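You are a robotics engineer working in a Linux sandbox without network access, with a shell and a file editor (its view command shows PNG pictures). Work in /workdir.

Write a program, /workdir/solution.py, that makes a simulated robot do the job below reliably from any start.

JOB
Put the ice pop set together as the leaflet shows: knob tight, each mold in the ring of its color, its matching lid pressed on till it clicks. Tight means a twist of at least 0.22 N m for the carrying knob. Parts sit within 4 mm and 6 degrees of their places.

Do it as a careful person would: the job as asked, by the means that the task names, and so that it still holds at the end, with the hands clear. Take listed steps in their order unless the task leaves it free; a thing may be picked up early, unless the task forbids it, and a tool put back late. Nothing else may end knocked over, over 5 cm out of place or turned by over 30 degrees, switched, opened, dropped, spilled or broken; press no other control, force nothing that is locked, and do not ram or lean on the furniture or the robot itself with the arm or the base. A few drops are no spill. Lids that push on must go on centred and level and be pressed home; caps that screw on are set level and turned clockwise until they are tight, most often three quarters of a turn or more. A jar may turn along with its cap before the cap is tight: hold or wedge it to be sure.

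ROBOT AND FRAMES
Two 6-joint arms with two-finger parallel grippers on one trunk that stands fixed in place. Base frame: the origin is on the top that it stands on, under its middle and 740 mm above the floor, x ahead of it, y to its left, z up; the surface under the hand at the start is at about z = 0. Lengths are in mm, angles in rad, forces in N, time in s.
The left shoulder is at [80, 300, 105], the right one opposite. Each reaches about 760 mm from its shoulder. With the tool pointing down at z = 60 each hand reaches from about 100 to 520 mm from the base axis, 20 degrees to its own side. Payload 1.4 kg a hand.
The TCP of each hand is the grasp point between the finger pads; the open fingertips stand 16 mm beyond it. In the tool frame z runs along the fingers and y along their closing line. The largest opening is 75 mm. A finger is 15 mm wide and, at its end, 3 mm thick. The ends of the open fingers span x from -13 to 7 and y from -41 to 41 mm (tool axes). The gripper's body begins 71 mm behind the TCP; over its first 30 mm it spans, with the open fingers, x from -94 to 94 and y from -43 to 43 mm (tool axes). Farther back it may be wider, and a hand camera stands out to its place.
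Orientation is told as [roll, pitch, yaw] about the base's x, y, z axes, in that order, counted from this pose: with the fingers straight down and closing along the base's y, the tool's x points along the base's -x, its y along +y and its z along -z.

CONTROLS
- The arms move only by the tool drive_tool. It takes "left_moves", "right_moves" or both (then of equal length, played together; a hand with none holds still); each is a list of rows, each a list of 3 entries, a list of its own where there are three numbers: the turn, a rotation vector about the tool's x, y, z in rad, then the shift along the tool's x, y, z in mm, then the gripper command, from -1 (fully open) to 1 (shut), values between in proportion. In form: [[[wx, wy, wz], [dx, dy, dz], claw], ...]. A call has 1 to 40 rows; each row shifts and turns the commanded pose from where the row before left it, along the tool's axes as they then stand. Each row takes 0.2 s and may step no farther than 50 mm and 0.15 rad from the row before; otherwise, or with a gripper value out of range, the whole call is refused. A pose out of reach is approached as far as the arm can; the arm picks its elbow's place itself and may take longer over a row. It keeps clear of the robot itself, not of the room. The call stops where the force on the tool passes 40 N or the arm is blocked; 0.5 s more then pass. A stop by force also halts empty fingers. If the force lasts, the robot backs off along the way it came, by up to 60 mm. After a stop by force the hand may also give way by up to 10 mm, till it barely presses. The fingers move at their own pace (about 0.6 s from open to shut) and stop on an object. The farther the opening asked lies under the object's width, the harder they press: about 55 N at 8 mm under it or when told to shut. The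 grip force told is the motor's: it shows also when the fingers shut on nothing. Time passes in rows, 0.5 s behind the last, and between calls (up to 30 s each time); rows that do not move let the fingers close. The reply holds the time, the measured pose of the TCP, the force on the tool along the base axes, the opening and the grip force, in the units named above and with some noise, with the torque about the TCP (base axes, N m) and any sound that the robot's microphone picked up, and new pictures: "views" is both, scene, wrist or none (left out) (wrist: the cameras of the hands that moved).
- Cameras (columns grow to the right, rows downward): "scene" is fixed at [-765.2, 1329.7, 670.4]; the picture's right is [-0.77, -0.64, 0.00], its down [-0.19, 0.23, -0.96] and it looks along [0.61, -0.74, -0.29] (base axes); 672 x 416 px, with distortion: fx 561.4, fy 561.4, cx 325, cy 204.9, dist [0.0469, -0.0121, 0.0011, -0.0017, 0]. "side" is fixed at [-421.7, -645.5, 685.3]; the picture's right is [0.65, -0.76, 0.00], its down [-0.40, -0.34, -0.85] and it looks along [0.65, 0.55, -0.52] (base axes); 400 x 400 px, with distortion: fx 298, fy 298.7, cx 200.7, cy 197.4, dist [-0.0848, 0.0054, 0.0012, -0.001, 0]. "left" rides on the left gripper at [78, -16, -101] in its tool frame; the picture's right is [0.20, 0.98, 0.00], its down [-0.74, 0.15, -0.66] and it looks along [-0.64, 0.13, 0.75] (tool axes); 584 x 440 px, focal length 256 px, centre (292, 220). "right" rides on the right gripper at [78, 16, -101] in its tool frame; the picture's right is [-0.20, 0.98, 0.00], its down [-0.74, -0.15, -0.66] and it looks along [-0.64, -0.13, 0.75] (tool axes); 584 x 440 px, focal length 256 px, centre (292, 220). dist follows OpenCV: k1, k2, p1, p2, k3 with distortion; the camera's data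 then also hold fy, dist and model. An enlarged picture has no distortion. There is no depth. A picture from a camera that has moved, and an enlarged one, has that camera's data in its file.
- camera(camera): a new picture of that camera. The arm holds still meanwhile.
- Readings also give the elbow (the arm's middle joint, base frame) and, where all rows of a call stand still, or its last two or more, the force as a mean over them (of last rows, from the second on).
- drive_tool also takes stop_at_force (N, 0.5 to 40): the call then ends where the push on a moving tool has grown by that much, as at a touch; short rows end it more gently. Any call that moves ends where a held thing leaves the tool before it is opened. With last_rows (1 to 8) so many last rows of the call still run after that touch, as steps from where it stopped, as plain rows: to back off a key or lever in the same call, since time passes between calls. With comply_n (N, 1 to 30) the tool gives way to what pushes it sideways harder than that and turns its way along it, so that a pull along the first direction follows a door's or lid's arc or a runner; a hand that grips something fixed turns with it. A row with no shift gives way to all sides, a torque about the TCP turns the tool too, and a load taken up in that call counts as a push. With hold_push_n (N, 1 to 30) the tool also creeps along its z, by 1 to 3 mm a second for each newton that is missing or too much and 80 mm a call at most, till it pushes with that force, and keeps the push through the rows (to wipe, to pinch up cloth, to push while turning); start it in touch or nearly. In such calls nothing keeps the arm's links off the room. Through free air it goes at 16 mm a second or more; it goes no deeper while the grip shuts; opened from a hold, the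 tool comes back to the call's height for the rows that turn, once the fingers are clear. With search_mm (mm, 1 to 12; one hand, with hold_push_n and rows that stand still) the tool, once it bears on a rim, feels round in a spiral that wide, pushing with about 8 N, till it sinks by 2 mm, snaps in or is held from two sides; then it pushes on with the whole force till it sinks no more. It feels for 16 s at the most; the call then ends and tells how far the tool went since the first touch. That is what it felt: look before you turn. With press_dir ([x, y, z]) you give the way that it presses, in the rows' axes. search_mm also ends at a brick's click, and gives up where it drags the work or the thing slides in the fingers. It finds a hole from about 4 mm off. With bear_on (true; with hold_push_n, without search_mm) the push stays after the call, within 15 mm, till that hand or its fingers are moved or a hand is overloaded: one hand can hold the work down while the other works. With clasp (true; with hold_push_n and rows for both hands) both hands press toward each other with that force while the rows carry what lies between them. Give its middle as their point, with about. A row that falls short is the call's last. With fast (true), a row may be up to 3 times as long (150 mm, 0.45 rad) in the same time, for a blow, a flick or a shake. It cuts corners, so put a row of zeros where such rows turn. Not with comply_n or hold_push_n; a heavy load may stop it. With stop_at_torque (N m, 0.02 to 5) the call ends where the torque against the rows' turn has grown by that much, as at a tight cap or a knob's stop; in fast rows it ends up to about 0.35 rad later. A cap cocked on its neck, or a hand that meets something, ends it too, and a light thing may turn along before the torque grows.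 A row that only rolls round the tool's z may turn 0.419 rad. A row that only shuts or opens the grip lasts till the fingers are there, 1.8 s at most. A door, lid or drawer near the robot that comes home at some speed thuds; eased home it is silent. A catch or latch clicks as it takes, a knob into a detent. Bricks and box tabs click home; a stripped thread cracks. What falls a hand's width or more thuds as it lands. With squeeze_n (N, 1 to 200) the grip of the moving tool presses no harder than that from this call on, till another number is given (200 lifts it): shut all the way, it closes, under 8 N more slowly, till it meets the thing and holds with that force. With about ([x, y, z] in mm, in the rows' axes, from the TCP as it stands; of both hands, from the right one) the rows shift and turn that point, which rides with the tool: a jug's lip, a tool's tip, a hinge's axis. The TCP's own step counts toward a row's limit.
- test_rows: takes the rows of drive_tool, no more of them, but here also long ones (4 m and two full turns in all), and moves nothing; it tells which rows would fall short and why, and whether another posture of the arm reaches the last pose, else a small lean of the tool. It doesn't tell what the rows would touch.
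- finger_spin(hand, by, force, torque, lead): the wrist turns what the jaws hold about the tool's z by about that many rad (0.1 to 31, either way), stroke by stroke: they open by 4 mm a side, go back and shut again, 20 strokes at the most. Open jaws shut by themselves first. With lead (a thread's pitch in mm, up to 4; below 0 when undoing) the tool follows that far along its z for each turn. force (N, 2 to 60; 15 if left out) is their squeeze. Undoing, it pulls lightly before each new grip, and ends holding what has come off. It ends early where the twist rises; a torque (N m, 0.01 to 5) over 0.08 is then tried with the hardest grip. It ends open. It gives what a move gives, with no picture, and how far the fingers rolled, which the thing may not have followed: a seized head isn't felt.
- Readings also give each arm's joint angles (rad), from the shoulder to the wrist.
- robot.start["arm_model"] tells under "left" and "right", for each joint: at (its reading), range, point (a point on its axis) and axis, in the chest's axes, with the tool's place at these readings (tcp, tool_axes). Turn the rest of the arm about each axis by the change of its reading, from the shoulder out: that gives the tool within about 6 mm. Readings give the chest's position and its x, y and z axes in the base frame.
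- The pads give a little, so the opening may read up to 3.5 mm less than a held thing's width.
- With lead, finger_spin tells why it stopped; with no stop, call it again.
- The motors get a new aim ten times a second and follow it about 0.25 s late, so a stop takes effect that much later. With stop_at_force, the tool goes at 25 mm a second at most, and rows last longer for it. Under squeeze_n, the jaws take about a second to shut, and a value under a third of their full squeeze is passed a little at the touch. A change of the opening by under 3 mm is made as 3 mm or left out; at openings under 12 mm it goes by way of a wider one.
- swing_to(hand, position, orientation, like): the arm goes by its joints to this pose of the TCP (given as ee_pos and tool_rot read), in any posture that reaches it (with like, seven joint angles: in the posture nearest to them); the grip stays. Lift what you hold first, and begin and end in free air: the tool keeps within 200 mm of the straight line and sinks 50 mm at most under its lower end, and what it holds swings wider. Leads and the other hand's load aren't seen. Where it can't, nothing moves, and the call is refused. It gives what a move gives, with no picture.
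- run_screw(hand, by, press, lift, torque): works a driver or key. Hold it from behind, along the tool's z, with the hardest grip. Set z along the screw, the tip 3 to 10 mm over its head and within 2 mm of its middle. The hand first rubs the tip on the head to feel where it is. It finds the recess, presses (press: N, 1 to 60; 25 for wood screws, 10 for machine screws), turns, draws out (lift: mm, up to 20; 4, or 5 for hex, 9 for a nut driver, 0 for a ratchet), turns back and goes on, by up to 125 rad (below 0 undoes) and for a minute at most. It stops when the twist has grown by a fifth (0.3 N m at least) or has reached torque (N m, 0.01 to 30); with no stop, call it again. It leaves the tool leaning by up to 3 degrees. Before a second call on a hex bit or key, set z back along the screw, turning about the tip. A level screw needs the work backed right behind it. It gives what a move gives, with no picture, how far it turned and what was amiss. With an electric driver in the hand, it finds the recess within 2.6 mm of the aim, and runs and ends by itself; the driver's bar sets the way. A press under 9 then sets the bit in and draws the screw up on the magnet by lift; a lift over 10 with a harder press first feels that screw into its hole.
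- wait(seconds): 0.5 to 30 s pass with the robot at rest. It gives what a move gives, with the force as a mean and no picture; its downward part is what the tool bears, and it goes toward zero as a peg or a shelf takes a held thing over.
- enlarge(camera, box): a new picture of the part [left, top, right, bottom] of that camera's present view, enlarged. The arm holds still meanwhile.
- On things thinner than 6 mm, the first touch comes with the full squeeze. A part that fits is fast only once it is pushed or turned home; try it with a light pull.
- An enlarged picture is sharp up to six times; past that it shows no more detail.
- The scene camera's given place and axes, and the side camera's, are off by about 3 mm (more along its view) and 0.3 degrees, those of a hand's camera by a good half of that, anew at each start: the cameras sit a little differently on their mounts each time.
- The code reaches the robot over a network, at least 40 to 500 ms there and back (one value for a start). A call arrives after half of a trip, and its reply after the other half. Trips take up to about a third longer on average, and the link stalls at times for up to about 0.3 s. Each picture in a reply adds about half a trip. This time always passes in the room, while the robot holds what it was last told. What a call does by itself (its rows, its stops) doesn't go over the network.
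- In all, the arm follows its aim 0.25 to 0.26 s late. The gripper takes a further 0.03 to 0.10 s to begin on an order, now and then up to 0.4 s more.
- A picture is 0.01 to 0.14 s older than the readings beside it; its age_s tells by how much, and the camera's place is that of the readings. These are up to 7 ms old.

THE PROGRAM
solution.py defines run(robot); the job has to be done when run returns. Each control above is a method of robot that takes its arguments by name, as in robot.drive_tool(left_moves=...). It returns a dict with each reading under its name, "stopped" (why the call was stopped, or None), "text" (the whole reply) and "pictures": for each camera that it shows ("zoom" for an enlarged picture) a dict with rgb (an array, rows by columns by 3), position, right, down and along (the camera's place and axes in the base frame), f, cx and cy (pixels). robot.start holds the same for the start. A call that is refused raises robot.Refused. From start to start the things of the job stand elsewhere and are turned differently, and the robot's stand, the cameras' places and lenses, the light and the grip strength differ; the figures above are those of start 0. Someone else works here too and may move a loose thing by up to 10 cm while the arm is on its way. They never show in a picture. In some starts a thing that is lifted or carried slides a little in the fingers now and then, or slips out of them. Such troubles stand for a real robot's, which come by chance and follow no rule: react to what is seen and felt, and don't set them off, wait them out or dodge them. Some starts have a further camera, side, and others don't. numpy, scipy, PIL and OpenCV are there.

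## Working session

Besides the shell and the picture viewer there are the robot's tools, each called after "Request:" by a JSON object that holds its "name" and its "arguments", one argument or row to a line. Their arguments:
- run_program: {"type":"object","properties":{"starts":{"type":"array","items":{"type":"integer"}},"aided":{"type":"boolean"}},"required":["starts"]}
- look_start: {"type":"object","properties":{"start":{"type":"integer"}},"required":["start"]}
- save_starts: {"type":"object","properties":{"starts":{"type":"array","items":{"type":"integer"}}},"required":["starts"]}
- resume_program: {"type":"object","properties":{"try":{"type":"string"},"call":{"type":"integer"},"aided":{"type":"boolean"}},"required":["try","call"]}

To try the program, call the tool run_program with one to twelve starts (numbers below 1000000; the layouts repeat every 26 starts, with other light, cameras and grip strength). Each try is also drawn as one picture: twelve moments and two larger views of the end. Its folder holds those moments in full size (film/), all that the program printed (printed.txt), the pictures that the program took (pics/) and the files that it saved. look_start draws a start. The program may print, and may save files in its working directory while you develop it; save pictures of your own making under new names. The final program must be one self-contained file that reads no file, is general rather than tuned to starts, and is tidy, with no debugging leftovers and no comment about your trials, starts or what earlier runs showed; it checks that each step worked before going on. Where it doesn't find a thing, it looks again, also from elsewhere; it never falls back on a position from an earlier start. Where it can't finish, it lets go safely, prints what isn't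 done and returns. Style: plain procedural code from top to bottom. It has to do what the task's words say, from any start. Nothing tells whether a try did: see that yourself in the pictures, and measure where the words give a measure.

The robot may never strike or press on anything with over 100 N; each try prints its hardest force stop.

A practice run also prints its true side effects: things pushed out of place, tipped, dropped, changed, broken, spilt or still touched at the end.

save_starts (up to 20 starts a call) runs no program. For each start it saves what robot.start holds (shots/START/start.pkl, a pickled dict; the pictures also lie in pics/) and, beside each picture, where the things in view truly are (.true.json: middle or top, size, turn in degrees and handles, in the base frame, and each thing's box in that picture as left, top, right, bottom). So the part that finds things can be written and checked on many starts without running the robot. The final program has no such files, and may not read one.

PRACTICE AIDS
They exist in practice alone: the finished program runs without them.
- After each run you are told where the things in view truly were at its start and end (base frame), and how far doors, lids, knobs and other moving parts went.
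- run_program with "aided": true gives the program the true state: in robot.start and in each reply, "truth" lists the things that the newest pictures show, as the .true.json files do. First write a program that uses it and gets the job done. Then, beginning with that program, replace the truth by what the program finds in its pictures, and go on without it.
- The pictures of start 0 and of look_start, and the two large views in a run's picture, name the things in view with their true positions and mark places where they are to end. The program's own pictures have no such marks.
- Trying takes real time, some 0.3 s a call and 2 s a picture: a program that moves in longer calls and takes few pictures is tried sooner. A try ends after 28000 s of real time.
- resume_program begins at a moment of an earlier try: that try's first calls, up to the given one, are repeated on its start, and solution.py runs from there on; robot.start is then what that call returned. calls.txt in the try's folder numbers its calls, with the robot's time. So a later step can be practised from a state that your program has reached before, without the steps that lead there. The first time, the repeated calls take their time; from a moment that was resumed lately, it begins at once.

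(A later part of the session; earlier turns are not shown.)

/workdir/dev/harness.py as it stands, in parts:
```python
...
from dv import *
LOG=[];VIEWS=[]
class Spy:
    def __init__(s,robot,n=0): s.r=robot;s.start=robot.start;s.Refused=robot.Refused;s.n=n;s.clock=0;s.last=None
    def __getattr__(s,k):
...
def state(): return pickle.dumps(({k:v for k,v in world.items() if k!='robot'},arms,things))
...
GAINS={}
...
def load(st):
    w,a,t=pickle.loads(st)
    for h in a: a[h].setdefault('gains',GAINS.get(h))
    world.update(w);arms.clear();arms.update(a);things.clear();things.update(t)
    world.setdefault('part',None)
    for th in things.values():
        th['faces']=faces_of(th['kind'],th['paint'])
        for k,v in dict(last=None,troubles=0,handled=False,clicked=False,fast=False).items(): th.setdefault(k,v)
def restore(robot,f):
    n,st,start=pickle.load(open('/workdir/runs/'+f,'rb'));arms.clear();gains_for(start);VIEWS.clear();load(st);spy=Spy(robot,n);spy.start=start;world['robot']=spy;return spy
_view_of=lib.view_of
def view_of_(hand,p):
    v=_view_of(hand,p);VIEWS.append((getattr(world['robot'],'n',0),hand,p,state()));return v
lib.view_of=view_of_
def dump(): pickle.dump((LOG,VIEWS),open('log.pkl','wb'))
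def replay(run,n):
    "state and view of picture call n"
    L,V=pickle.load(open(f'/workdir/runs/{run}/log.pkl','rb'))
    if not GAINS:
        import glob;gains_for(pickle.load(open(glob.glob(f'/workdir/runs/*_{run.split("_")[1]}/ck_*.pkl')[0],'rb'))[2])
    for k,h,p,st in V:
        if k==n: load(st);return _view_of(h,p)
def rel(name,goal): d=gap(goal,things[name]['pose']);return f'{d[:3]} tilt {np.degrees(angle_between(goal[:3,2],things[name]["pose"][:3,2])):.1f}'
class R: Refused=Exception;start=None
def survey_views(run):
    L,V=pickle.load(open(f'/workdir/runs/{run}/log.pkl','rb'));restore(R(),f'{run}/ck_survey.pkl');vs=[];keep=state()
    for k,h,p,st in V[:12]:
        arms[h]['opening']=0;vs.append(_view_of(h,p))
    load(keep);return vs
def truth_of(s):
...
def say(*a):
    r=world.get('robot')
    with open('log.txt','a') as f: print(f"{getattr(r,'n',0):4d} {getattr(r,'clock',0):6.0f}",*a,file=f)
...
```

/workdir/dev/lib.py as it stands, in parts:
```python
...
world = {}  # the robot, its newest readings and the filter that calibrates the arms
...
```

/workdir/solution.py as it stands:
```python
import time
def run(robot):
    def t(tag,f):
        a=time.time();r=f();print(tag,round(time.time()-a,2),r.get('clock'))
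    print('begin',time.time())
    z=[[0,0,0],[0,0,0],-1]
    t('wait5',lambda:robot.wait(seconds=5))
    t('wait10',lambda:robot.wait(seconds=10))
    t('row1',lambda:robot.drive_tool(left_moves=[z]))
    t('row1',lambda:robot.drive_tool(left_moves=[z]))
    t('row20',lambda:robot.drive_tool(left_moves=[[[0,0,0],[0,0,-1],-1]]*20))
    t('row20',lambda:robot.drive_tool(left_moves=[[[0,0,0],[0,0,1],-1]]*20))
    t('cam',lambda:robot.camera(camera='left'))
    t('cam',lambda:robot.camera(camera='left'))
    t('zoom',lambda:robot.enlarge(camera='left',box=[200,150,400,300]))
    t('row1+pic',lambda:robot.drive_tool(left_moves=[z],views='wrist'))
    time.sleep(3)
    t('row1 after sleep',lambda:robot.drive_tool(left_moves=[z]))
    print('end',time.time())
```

Request:
{"name": "run_program", "arguments": {
  "starts": [4]
}}

```text
start 4: the program ran to its end; ended at 33 s after 11 calls; force stops 0; side effects: none; picture: runs/024_start4/film.png
truly, at the start (base frame, mm): ice pop stand middle [340.0, -170.0, 45.0], turned -89.0 degrees; mold carrier middle [326.0, -404.0, 9.0], turned -79.0 degrees; red ice pop mold middle [476.0, -32.0, 48.0], turned 15.0 degrees; orange ice pop mold middle [155.0, -123.0, 48.0], turned -176.0 degrees; yellow ice pop mold middle [113.0, 156.0, 48.0], turned -1.0 degrees; green ice pop mold middle [465.0, -634.0, 48.0], turned 55.0 degrees; blue ice pop mold middle [472.0, 311.0, 48.0], turned -109.0 degrees; purple ice pop mold middle [483.0, -536.0, 48.0], turned -112.0 degrees; carrying knob middle [471.0, -419.0, 16.0], turned -5.0 degrees; red ice pop lid middle [377.0, 140.0, 18.0], turned 115.0 degrees; orange ice pop lid middle [422.0, 48.0, 18.0], turned -120.0 degrees; yellow ice pop lid middle [243.0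, -37.0, 55.0], turned -91.0 degrees; green ice pop lid middle [111.0, 13.0, 18.0], turned -177.0 degrees; blue ice pop lid middle [324.0, 268.0, 18.0], turned -135.0 degrees; purple ice pop lid middle [557.0, 141.0, 18.0], turned 52.0 degrees; lid holder middle [287.0, 75.0, 29.0], turned -90.0 degrees
truly, at the end (base frame, mm): ice pop stand middle [340.0, -170.0, 45.0], turned -89.0 degrees; mold carrier middle [326.0, -404.0, 9.0], turned -79.0 degrees; red ice pop mold middle [476.0, -32.0, 48.0], turned 15.0 degrees; orange ice pop mold middle [155.0, -123.0, 48.0], turned -176.0 degrees; yellow ice pop mold middle [113.0, 156.0, 48.0], turned -1.0 degrees; green ice pop mold middle [465.0, -634.0, 48.0], turned 55.0 degrees; blue ice pop mold middle [472.0, 311.0, 48.0], turned -109.0 degrees; purple ice pop mold middle [483.0, -536.0, 48.0], turned -112.0 degrees; carrying knob middle [471.0, -419.0, 16.0], turned -5.0 degrees; red ice pop lid middle [377.0, 140.0, 18.0], turned 115.0 degrees; orange ice pop lid middle [422.0, 48.0, 18.0], turned -120.0 degrees; yellow ice pop lid middle [243.0, -37.0, 55.0], turned -91.0 degrees; green ice pop lid middle [111.0, 13.0, 18.0], turned -177.0 degrees; blue ice pop lid middle [324.0, 268.0, 18.0], turned -135.0 degrees; purple ice pop lid middle [557.0, 141.0, 18.0], turned 52.0 degrees; lid holder middle [287.0, 75.0, 29.0], turned -90.0 degrees
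begin 1798461774.6126454
wait5 7.09 5.6
wait10 12.96 16.3
row1 1.66 17.1
row1 1.13 18.0
row20 6.16 22.7
row20 6.48 27.4
cam 1.09 None
cam 0.79 None
zoom 1.14 None
row1+pic 1.83 28.9
row1 after sleep 5.22 32.9
end 1798461823.1692605
```

Request:
{"name": "run_program", "arguments": {
  "starts": [4,12]
}}

```text
start 4: the program ran to its end; ended at 33 s after 11 calls; force stops 0; side effects: none; picture: runs/025_start4/film.png
truly, at the start (base frame, mm): ice pop stand middle [340.0, -170.0, 45.0], turned -89.0 degrees; mold carrier middle [326.0, -404.0, 9.0], turned -79.0 degrees; red ice pop mold middle [476.0, -32.0, 48.0], turned 15.0 degrees; orange ice pop mold middle [155.0, -123.0, 48.0], turned -176.0 degrees; yellow ice pop mold middle [113.0, 156.0, 48.0], turned -1.0 degrees; green ice pop mold middle [465.0, -634.0, 48.0], turned 55.0 degrees; blue ice pop mold middle [472.0, 311.0, 48.0], turned -109.0 degrees; purple ice pop mold middle [483.0, -536.0, 48.0], turned -112.0 degrees; carrying knob middle [471.0, -419.0, 16.0], turned -5.0 degrees; red ice pop lid middle [377.0, 140.0, 18.0], turned 115.0 degrees; orange ice pop lid middle [422.0, 48.0, 18.0], turned -120.0 degrees; yellow ice pop lid middle [243.0, -37.0, 55.0], turned -91.0 degrees; green ice pop lid middle [111.0, 13.0, 18.0], turned -177.0 degrees; blue ice pop lid middle [324.0, 268.0, 18.0], turned -135.0 degrees; purple ice pop lid middle [557.0, 141.0, 18.0], turned 52.0 degrees; lid holder middle [287.0, 75.0, 29.0], turned -90.0 degrees
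truly, at the end (base frame, mm): ice pop stand middle [340.0, -170.0, 45.0], turned -89.0 degrees; mold carrier middle [326.0, -404.0, 9.0], turned -79.0 degrees; red ice pop mold middle [476.0, -32.0, 48.0], turned 15.0 degrees; orange ice pop mold middle [155.0, -123.0, 48.0], turned -176.0 degrees; yellow ice pop mold middle [113.0, 156.0, 48.0], turned -1.0 degrees; green ice pop mold middle [465.0, -634.0, 48.0], turned 55.0 degrees; blue ice pop mold middle [472.0, 311.0, 48.0], turned -109.0 degrees; purple ice pop mold middle [483.0, -536.0, 48.0], turned -112.0 degrees; carrying knob middle [471.0, -419.0, 16.0], turned -5.0 degrees; red ice pop lid middle [377.0, 140.0, 18.0], turned 115.0 degrees; orange ice pop lid middle [422.0, 48.0, 18.0], turned -120.0 degrees; yellow ice pop lid middle [243.0, -37.0, 55.0], turned -91.0 degrees; green ice pop lid middle [111.0, 13.0, 18.0], turned -177.0 degrees; blue ice pop lid middle [324.0, 268.0, 18.0], turned -135.0 degrees; purple ice pop lid middle [557.0, 141.0, 18.0], turned 52.0 degrees; lid holder middle [287.0, 75.0, 29.0], turned -90.0 degrees
begin 1798461856.0672035
wait5 7.02 5.6
wait10 13.08 16.3
row1 2.26 17.1
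row1 1.19 18.0
row20 5.37 22.7
row20 6.06 27.4
cam 1.07 None
cam 0.95 None
zoom 1.24 None
row1+pic 1.93 28.9
row1 after sleep 4.74 32.9
end 1798461903.9723155

start 12: the program ran to its end; ended at 32 s after 11 calls; force stops 0; side effects: none; picture: runs/025_start12/film.png
truly, at the start (base frame, mm): ice pop stand middle [347.0, -70.0, 45.0], turned -90.0 degrees; mold carrier middle [256.0, -299.0, 9.0], turned -21.0 degrees; red ice pop mold middle [438.0, 368.0, 48.0], turned 104.0 degrees; orange ice pop mold middle [566.0, -474.0, 48.0], turned 147.0 degrees; yellow ice pop mold middle [483.0, 206.0, 48.0], turned -89.0 degrees; green ice pop mold middle [437.0, -494.0, 48.0], turned -147.0 degrees; blue ice pop mold middle [158.0, 28.0, 48.0], turned 32.0 degrees; purple ice pop mold middle [326.0, -473.0, 48.0], turned -98.0 degrees; carrying knob middle [159.0, -489.0, 16.0], turned -46.0 degrees; red ice pop lid middle [397.0, 234.0, 18.0], turned 79.0 degrees; orange ice pop lid middle [149.0, 139.0, 18.0], turned 131.0 degrees; yellow ice pop lid middle [160.0, -94.0, 18.0], turned 104.0 degrees; green ice pop lid middle [257.0, 378.0, 18.0], turned 76.0 degrees; blue ice pop lid middle [61.0, 121.0, 18.0], turned -103.0 degrees; purple ice pop lid middle [433.0, 76.0, 18.0], turned -42.0 degrees; lid holder middle [287.0, 175.0, 29.0], turned -90.0 degrees
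truly, at the end (base frame, mm): ice pop stand middle [347.0, -70.0, 45.0], turned -90.0 degrees; mold carrier middle [256.0, -299.0, 9.0], turned -21.0 degrees; red ice pop mold middle [438.0, 368.0, 48.0], turned 104.0 degrees; orange ice pop mold middle [566.0, -474.0, 48.0], turned 147.0 degrees; yellow ice pop mold middle [483.0, 206.0, 48.0], turned -89.0 degrees; green ice pop mold middle [437.0, -494.0, 48.0], turned -147.0 degrees; blue ice pop mold middle [158.0, 28.0, 48.0], turned 32.0 degrees; purple ice pop mold middle [326.0, -473.0, 48.0], turned -98.0 degrees; carrying knob middle [159.0, -489.0, 16.0], turned -46.0 degrees; red ice pop lid middle [397.0, 234.0, 18.0], turned 79.0 degrees; orange ice pop lid middle [149.0, 139.0, 18.0], turned 131.0 degrees; yellow ice pop lid middle [160.0, -94.0, 18.0], turned 104.0 degrees; green ice pop lid middle [257.0, 378.0, 18.0], turned 76.0 degrees; blue ice pop lid middle [61.0, 121.0, 18.0], turned -103.0 degrees; purple ice pop lid middle [433.0, 76.0, 18.0], turned -42.0 degrees; lid holder middle [287.0, 175.0, 29.0], turned -90.0 degrees
begin 1798461856.8201287
wait5 6.83 5.6
wait10 14.07 16.2
row1 2.07 17.0
row1 1.02 17.8
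row20 5.52 22.5
row20 6.14 27.1
cam 0.91 None
cam 0.79 None
zoom 0.86 None
row1+pic 2.39 28.4
row1 after sleep 4.65 32.3
end 1798461905.0690742
```

```bash
cd /workdir && ls -l --time-style=full-iso runs/013_*/ck_survey.pkl runs/013_*/solution.py | awk '{print $7,$9}' | sort; nproc; free -g; uptime
```

```text
09:50:36.478468475 runs/013_start1/solution.py
09:50:37.368876712 runs/013_start11/solution.py
09:50:37.529550792 runs/013_start23/solution.py
09:50:37.681815143 runs/013_start22/solution.py
09:51:15.073817474 runs/013_start3/solution.py
09:51:15.233719695 runs/013_start0/solution.py
09:51:15.357693487 runs/013_start4/solution.py
09:51:18.584034315 runs/013_start9/solution.py
09:51:50.180876142 runs/013_start6/solution.py
09:51:54.560644481 runs/013_start2/solution.py
09:51:54.892434841 runs/013_start5/solution.py
09:51:56.994716535 runs/013_start10/solution.py
09:53:11.142129336 runs/013_start1/ck_survey.pkl
09:53:13.806573617 runs/013_start23/ck_survey.pkl
09:53:16.512958296 runs/013_start11/ck_survey.pkl
09:53:22.263725033 runs/013_start22/ck_survey.pkl
09:53:43.181313716 runs/013_start4/ck_survey.pkl
09:53:45.874046716 runs/013_start3/ck_survey.pkl
09:54:05.265670140 runs/013_start9/ck_survey.pkl
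09:54:19.338435661 runs/013_start0/ck_survey.pkl
09:54:20.385641279 runs/013_start5/ck_survey.pkl
09:54:22.766268638 runs/013_start6/ck_survey.pkl
09:54:25.651032865 runs/013_start2/ck_survey.pkl
09:54:35.571705284 runs/013_start10/ck_survey.pkl
2
               total        used        free      shared  buff/cache   available
Mem:               3           0           3           0           0           3
Swap:              0           0           0
 12:45:22 up  4:11,  0 users,  load average: 0.04, 0.27, 0.16
```

```bash
cd /workdir && python - <<'E'
p='dev/harness.py';s=open(p).read()
s=s.replace("""    v=_view_of(hand,p);VIEWS.append((getattr(world['robot'],'n',0),hand,p,state()));return v""",
"""    v=_view_of(hand,p)
    if isinstance(world['robot'],Spy) and world['robot'].live:
        q=dict(p,rgb=cv2.imencode('.png',p['rgb'])[1])
        with open('views.pkl','ab') as f: pickle.dump((world['robot'].n,hand,q,state()),f)
    return v
def views_of(run):
    if not os.path.exists(f'/workdir/runs/{run}/views.pkl'): yield from pickle.load(open(f'/workdir/runs/{run}/log.pkl','rb'))[1];return
    with open(f'/workdir/runs/{run}/views.pkl','rb') as f:
        while True:
            try: n,h,p,st=pickle.load(f)
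            except EOFError: return
            yield n,h,Lazy(p),st
class Lazy(dict):
    def __getitem__(s,k):
        v=dict.__getitem__(s,k)
        return cv2.imdecode(v,1) if k=='rgb' and v.ndim<3 else v
def log_of(run): return pickle.load(open(f'/workdir/runs/{run}/log.pkl','rb'))[0]""")
s=s.replace("s.clock=0;s.last=None","s.clock=0;s.last=None;s.live=hasattr(robot,'drive_tool')")
s=s.replace("""    L,V=pickle.load(open(f'/workdir/runs/{run}/log.pkl','rb'))
    if not GAINS:""","""    V=views_of(run)
    if not GAINS:""")
s=s.replace("""    L,V=pickle.load(open(f'/workdir/runs/{run}/log.pkl','rb'));restore(R()""","""    V=[v for v in views_of(run) if v[0]>0];restore(R()""")
s=s.replace("def dump(): pickle.dump((LOG,VIEWS),open('log.pkl','wb'))","def dump():\n    import resource;u=resource.getrusage(resource.RUSAGE_SELF);say(f'cpu {u.ru_utime+u.ru_stime:.0f} s, rss {u.ru_maxrss/1e3:.0f} MB, real {time.time()-T0:.0f} s');pickle.dump((LOG,VIEWS),open('log.pkl','wb'))")
s=s.replace("LOG=[];VIEWS=[]","LOG=[];VIEWS=[];T0=time.time()")
open(p,'w').write(s)
E
cat dev/t26.py dev/rp.py dev/dv.py; cd dev; OMP_NUM_THREADS=1 python -c "
import resource,runpy,sys,time
sys.argv=['t26.py','013_start11']
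t=time.time();runpy.run_path('t26.py',run_name='__main__');print(time.time()-t,resource.getrusage(resource.RUSAGE_SELF).ru_maxrss/1e3)"
```

```text
"offline: plan the whole job from survey checkpoints"
from harness import *
import glob
from multiprocessing import Pool
ORDER=['carrier','knob']+[f'{c} {k}' for k in('mold','lid') for c in COLORS]
def one(run):
    restore(R(),f'{run}/ck_survey.pkl');out=[];t0=time.time()
    for h in HANDS: arms[h]['q']=PARKED
    for n in ORDER:
        if things[n]['pose'] is None: out.append(n+' unknown');things[n]['pose']=goal_of(n);things[n]['placed']=True;continue
        s=n[0]+n.split()[-1][0]+':'
        try:
            for leg in range(5):
                c=0;h,G,via=plan_route(n);s+=f'{h[0]}{np.degrees(np.arctan2(G[0,2]*0+np.hypot(*G[:2,2]),-G[2,2])):.0f}'+(f'({c:.1f})' if leg==0 else '')
                T=things[n]['pose']@G;q=joints_for(h,shift(0,0,HOVER)@T);find_way(h,q,WIDE)
                if via is None: break
                things[n]['pose']=via
        except Trouble as e: s+=f' !!{e} at {centre(n).round()} '
        things[n]['pose']=goal_of(n);things[n]['placed']=True;out.append(s)
        if n=='knob':
            try: h,g=knob_strokes();out.append(f'turn {h[0]}{len(g)}')
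            except Trouble as e: out.append(f'!!{e}')
    return f'{run} {time.time()-t0:.0f}s stand {things["stand"]["pose"][:2,3].round()} '+' '.join(out)
if __name__=='__main__':
    with Pool(2) as p:
        for r in p.imap(one,sys.argv[1:] or [r.split('/')[-1] for r in sorted(glob.glob('/workdir/runs/013_*'))]): print(r,flush=True)
"replay glances: rp.py run call..."
from harness import *
import harness
run=sys.argv[1];L,V=pickle.load(open(f'/workdir/runs/{run}/log.pkl','rb'));calls=[v[0] for v in V];print(calls);ims=[]
for n in map(int,sys.argv[2:]):
    n=calls[n] if n<0 else n
    v=replay(run,n);h=v['hand'];lib.photograph=lambda *a:v;_f=lib.fit_outline;out=[]
    def spy(view,name,start,spread):
        f=_f(view,name,start,spread)
        if f['count']: out.append(f"{name}: g{f['good']:.2f} s{f['shown']:.2f} n{f['count']} o{f['odd']:.0f} d{gap(start,f['pose'])[:3].round(1)}")
        return f
    lib.fit_outline=spy;seen=glance(h);lib.fit_outline=_f
    print(n,h,arms[h]['holds'],out)
    S=things['stand']['pose'];print('   stand',S[:3,3],np.degrees(azimuth(S[:3,0])).round(1),'tilt',np.degrees(angle_between(S[:3,2],UP)).round(2),{k:(gap(goal_of(k),things[k]['pose'])[:3].round(1).tolist(),round(float(np.degrees(off_place(k)[2])),1)) for k in on_stand()[1:]+[arms[h]['holds']] if k})
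    im=overlay(v,[k for k in known() if np.linalg.norm(things[k]['pose'][:3,3]-v['pose'][:3,3])<400],sc=584/v['image'].shape[1]*1.3);im=cv2.resize(im,(759,572));cv2.putText(im,str(n),(3,14),0,.5,(0,255,255));ims.append(im)
sheet(ims,min(2,len(ims)))
import sys,pickle,time,re;sys.path.insert(0,'/workdir/dev')
import lib
from lib import *
np.set_printoptions(precision=2,suppress=True,linewidth=200)
class Fake:
    def __init__(s,start): s.start=start
def true_name(n): return {'stand':'ice pop stand','holder':'lid holder','leaflet':'ice pop leaflet','carrier':'mold carrier','knob':'carrying knob'}.get(n) or n.replace(' ',' ice pop ')
MID={'stand':44.5,'holder':29,'leaflet':161,'carrier':9,'knob':30,'mold':47.5,'lid':48}
def centre(n,pose=None): return apply(things[n]['pose'] if pose is None else pose,[[0,0,MID[things[n]['kind']]]])[0]
def overlay(view,names=None,poses={},sc=1.5,rot=True):
    im=cv2.resize(np.clip(255*(view['image'][...,::-1]/255)**.7,0,255).astype(np.uint8),None,fx=sc,fy=sc,interpolation=cv2.INTER_CUBIC)
    cs,_=cv2.findContours(cv2.resize((~view['free']).astype(np.uint8),im.shape[1::-1]),cv2.RETR_LIST,cv2.CHAIN_APPROX_SIMPLE);cv2.drawContours(im,cs,-1,(0,0,255),1)
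    for n in (known() if names is None else names):
        T=poses.get(n,things[n]['pose']);X=outline(view,n,T,overlapping(view,n,T))[0]
        for p in project(view,X)[0]: cv2.circle(im,tuple(np.round(((p+.5)*sc-.5)*16).astype(int)),12,(255,255,0),-1,cv2.LINE_AA,4)
    return im[::-1,::-1].copy() if rot else im
def sheet(ims,cols,f='/workdir/v/m.png'):
    ims=list(ims)+[ims[0]*0]*(-len(ims)%cols)
    cv2.imwrite(f,np.vstack([np.hstack(ims[i:i+cols]) for i in range(0,len(ims),cols)]))
def compare(s):
    sys.path.insert(0,'/workdir');import os;d=os.getcwd();os.chdir('/workdir')
    from showtruth import truth
    T=truth(s);os.chdir(d)
    for n in things:
        t=T.get(true_name(n))
        if things[n]['pose'] is None: print('  MISSING',n,t and t['centre']);continue
        P=things[n]['pose'];print(f'  {n:12s}',centre(n),'err',t and centre(n)-t['centre'],'tilt %.1f'%np.degrees(np.arccos(P[2,2])),t and t['tilt'],'sd',np.sqrt(np.diag(world['spread'])[things[n]['slot']])[:2])
013_start11 21s stand [345. 130.] cc:l15(0.0) kk:r75(0.0)r53 turn l31 rm:l23(0.0) om:l23(0.0) ym:l15(0.0) gm:r30(0.0) bm:l23(0.0) pm:r38(0.0) rl:l105(0.0)r53 ol:l75(0.0)l30 yl:l82(0.0)r45 gl:l90(0.0)r38 bl: !!no hand can take the blue lid to its place at [199. 330.  26.]  pl:l53(0.0)
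21.331591367721558 80.768
```

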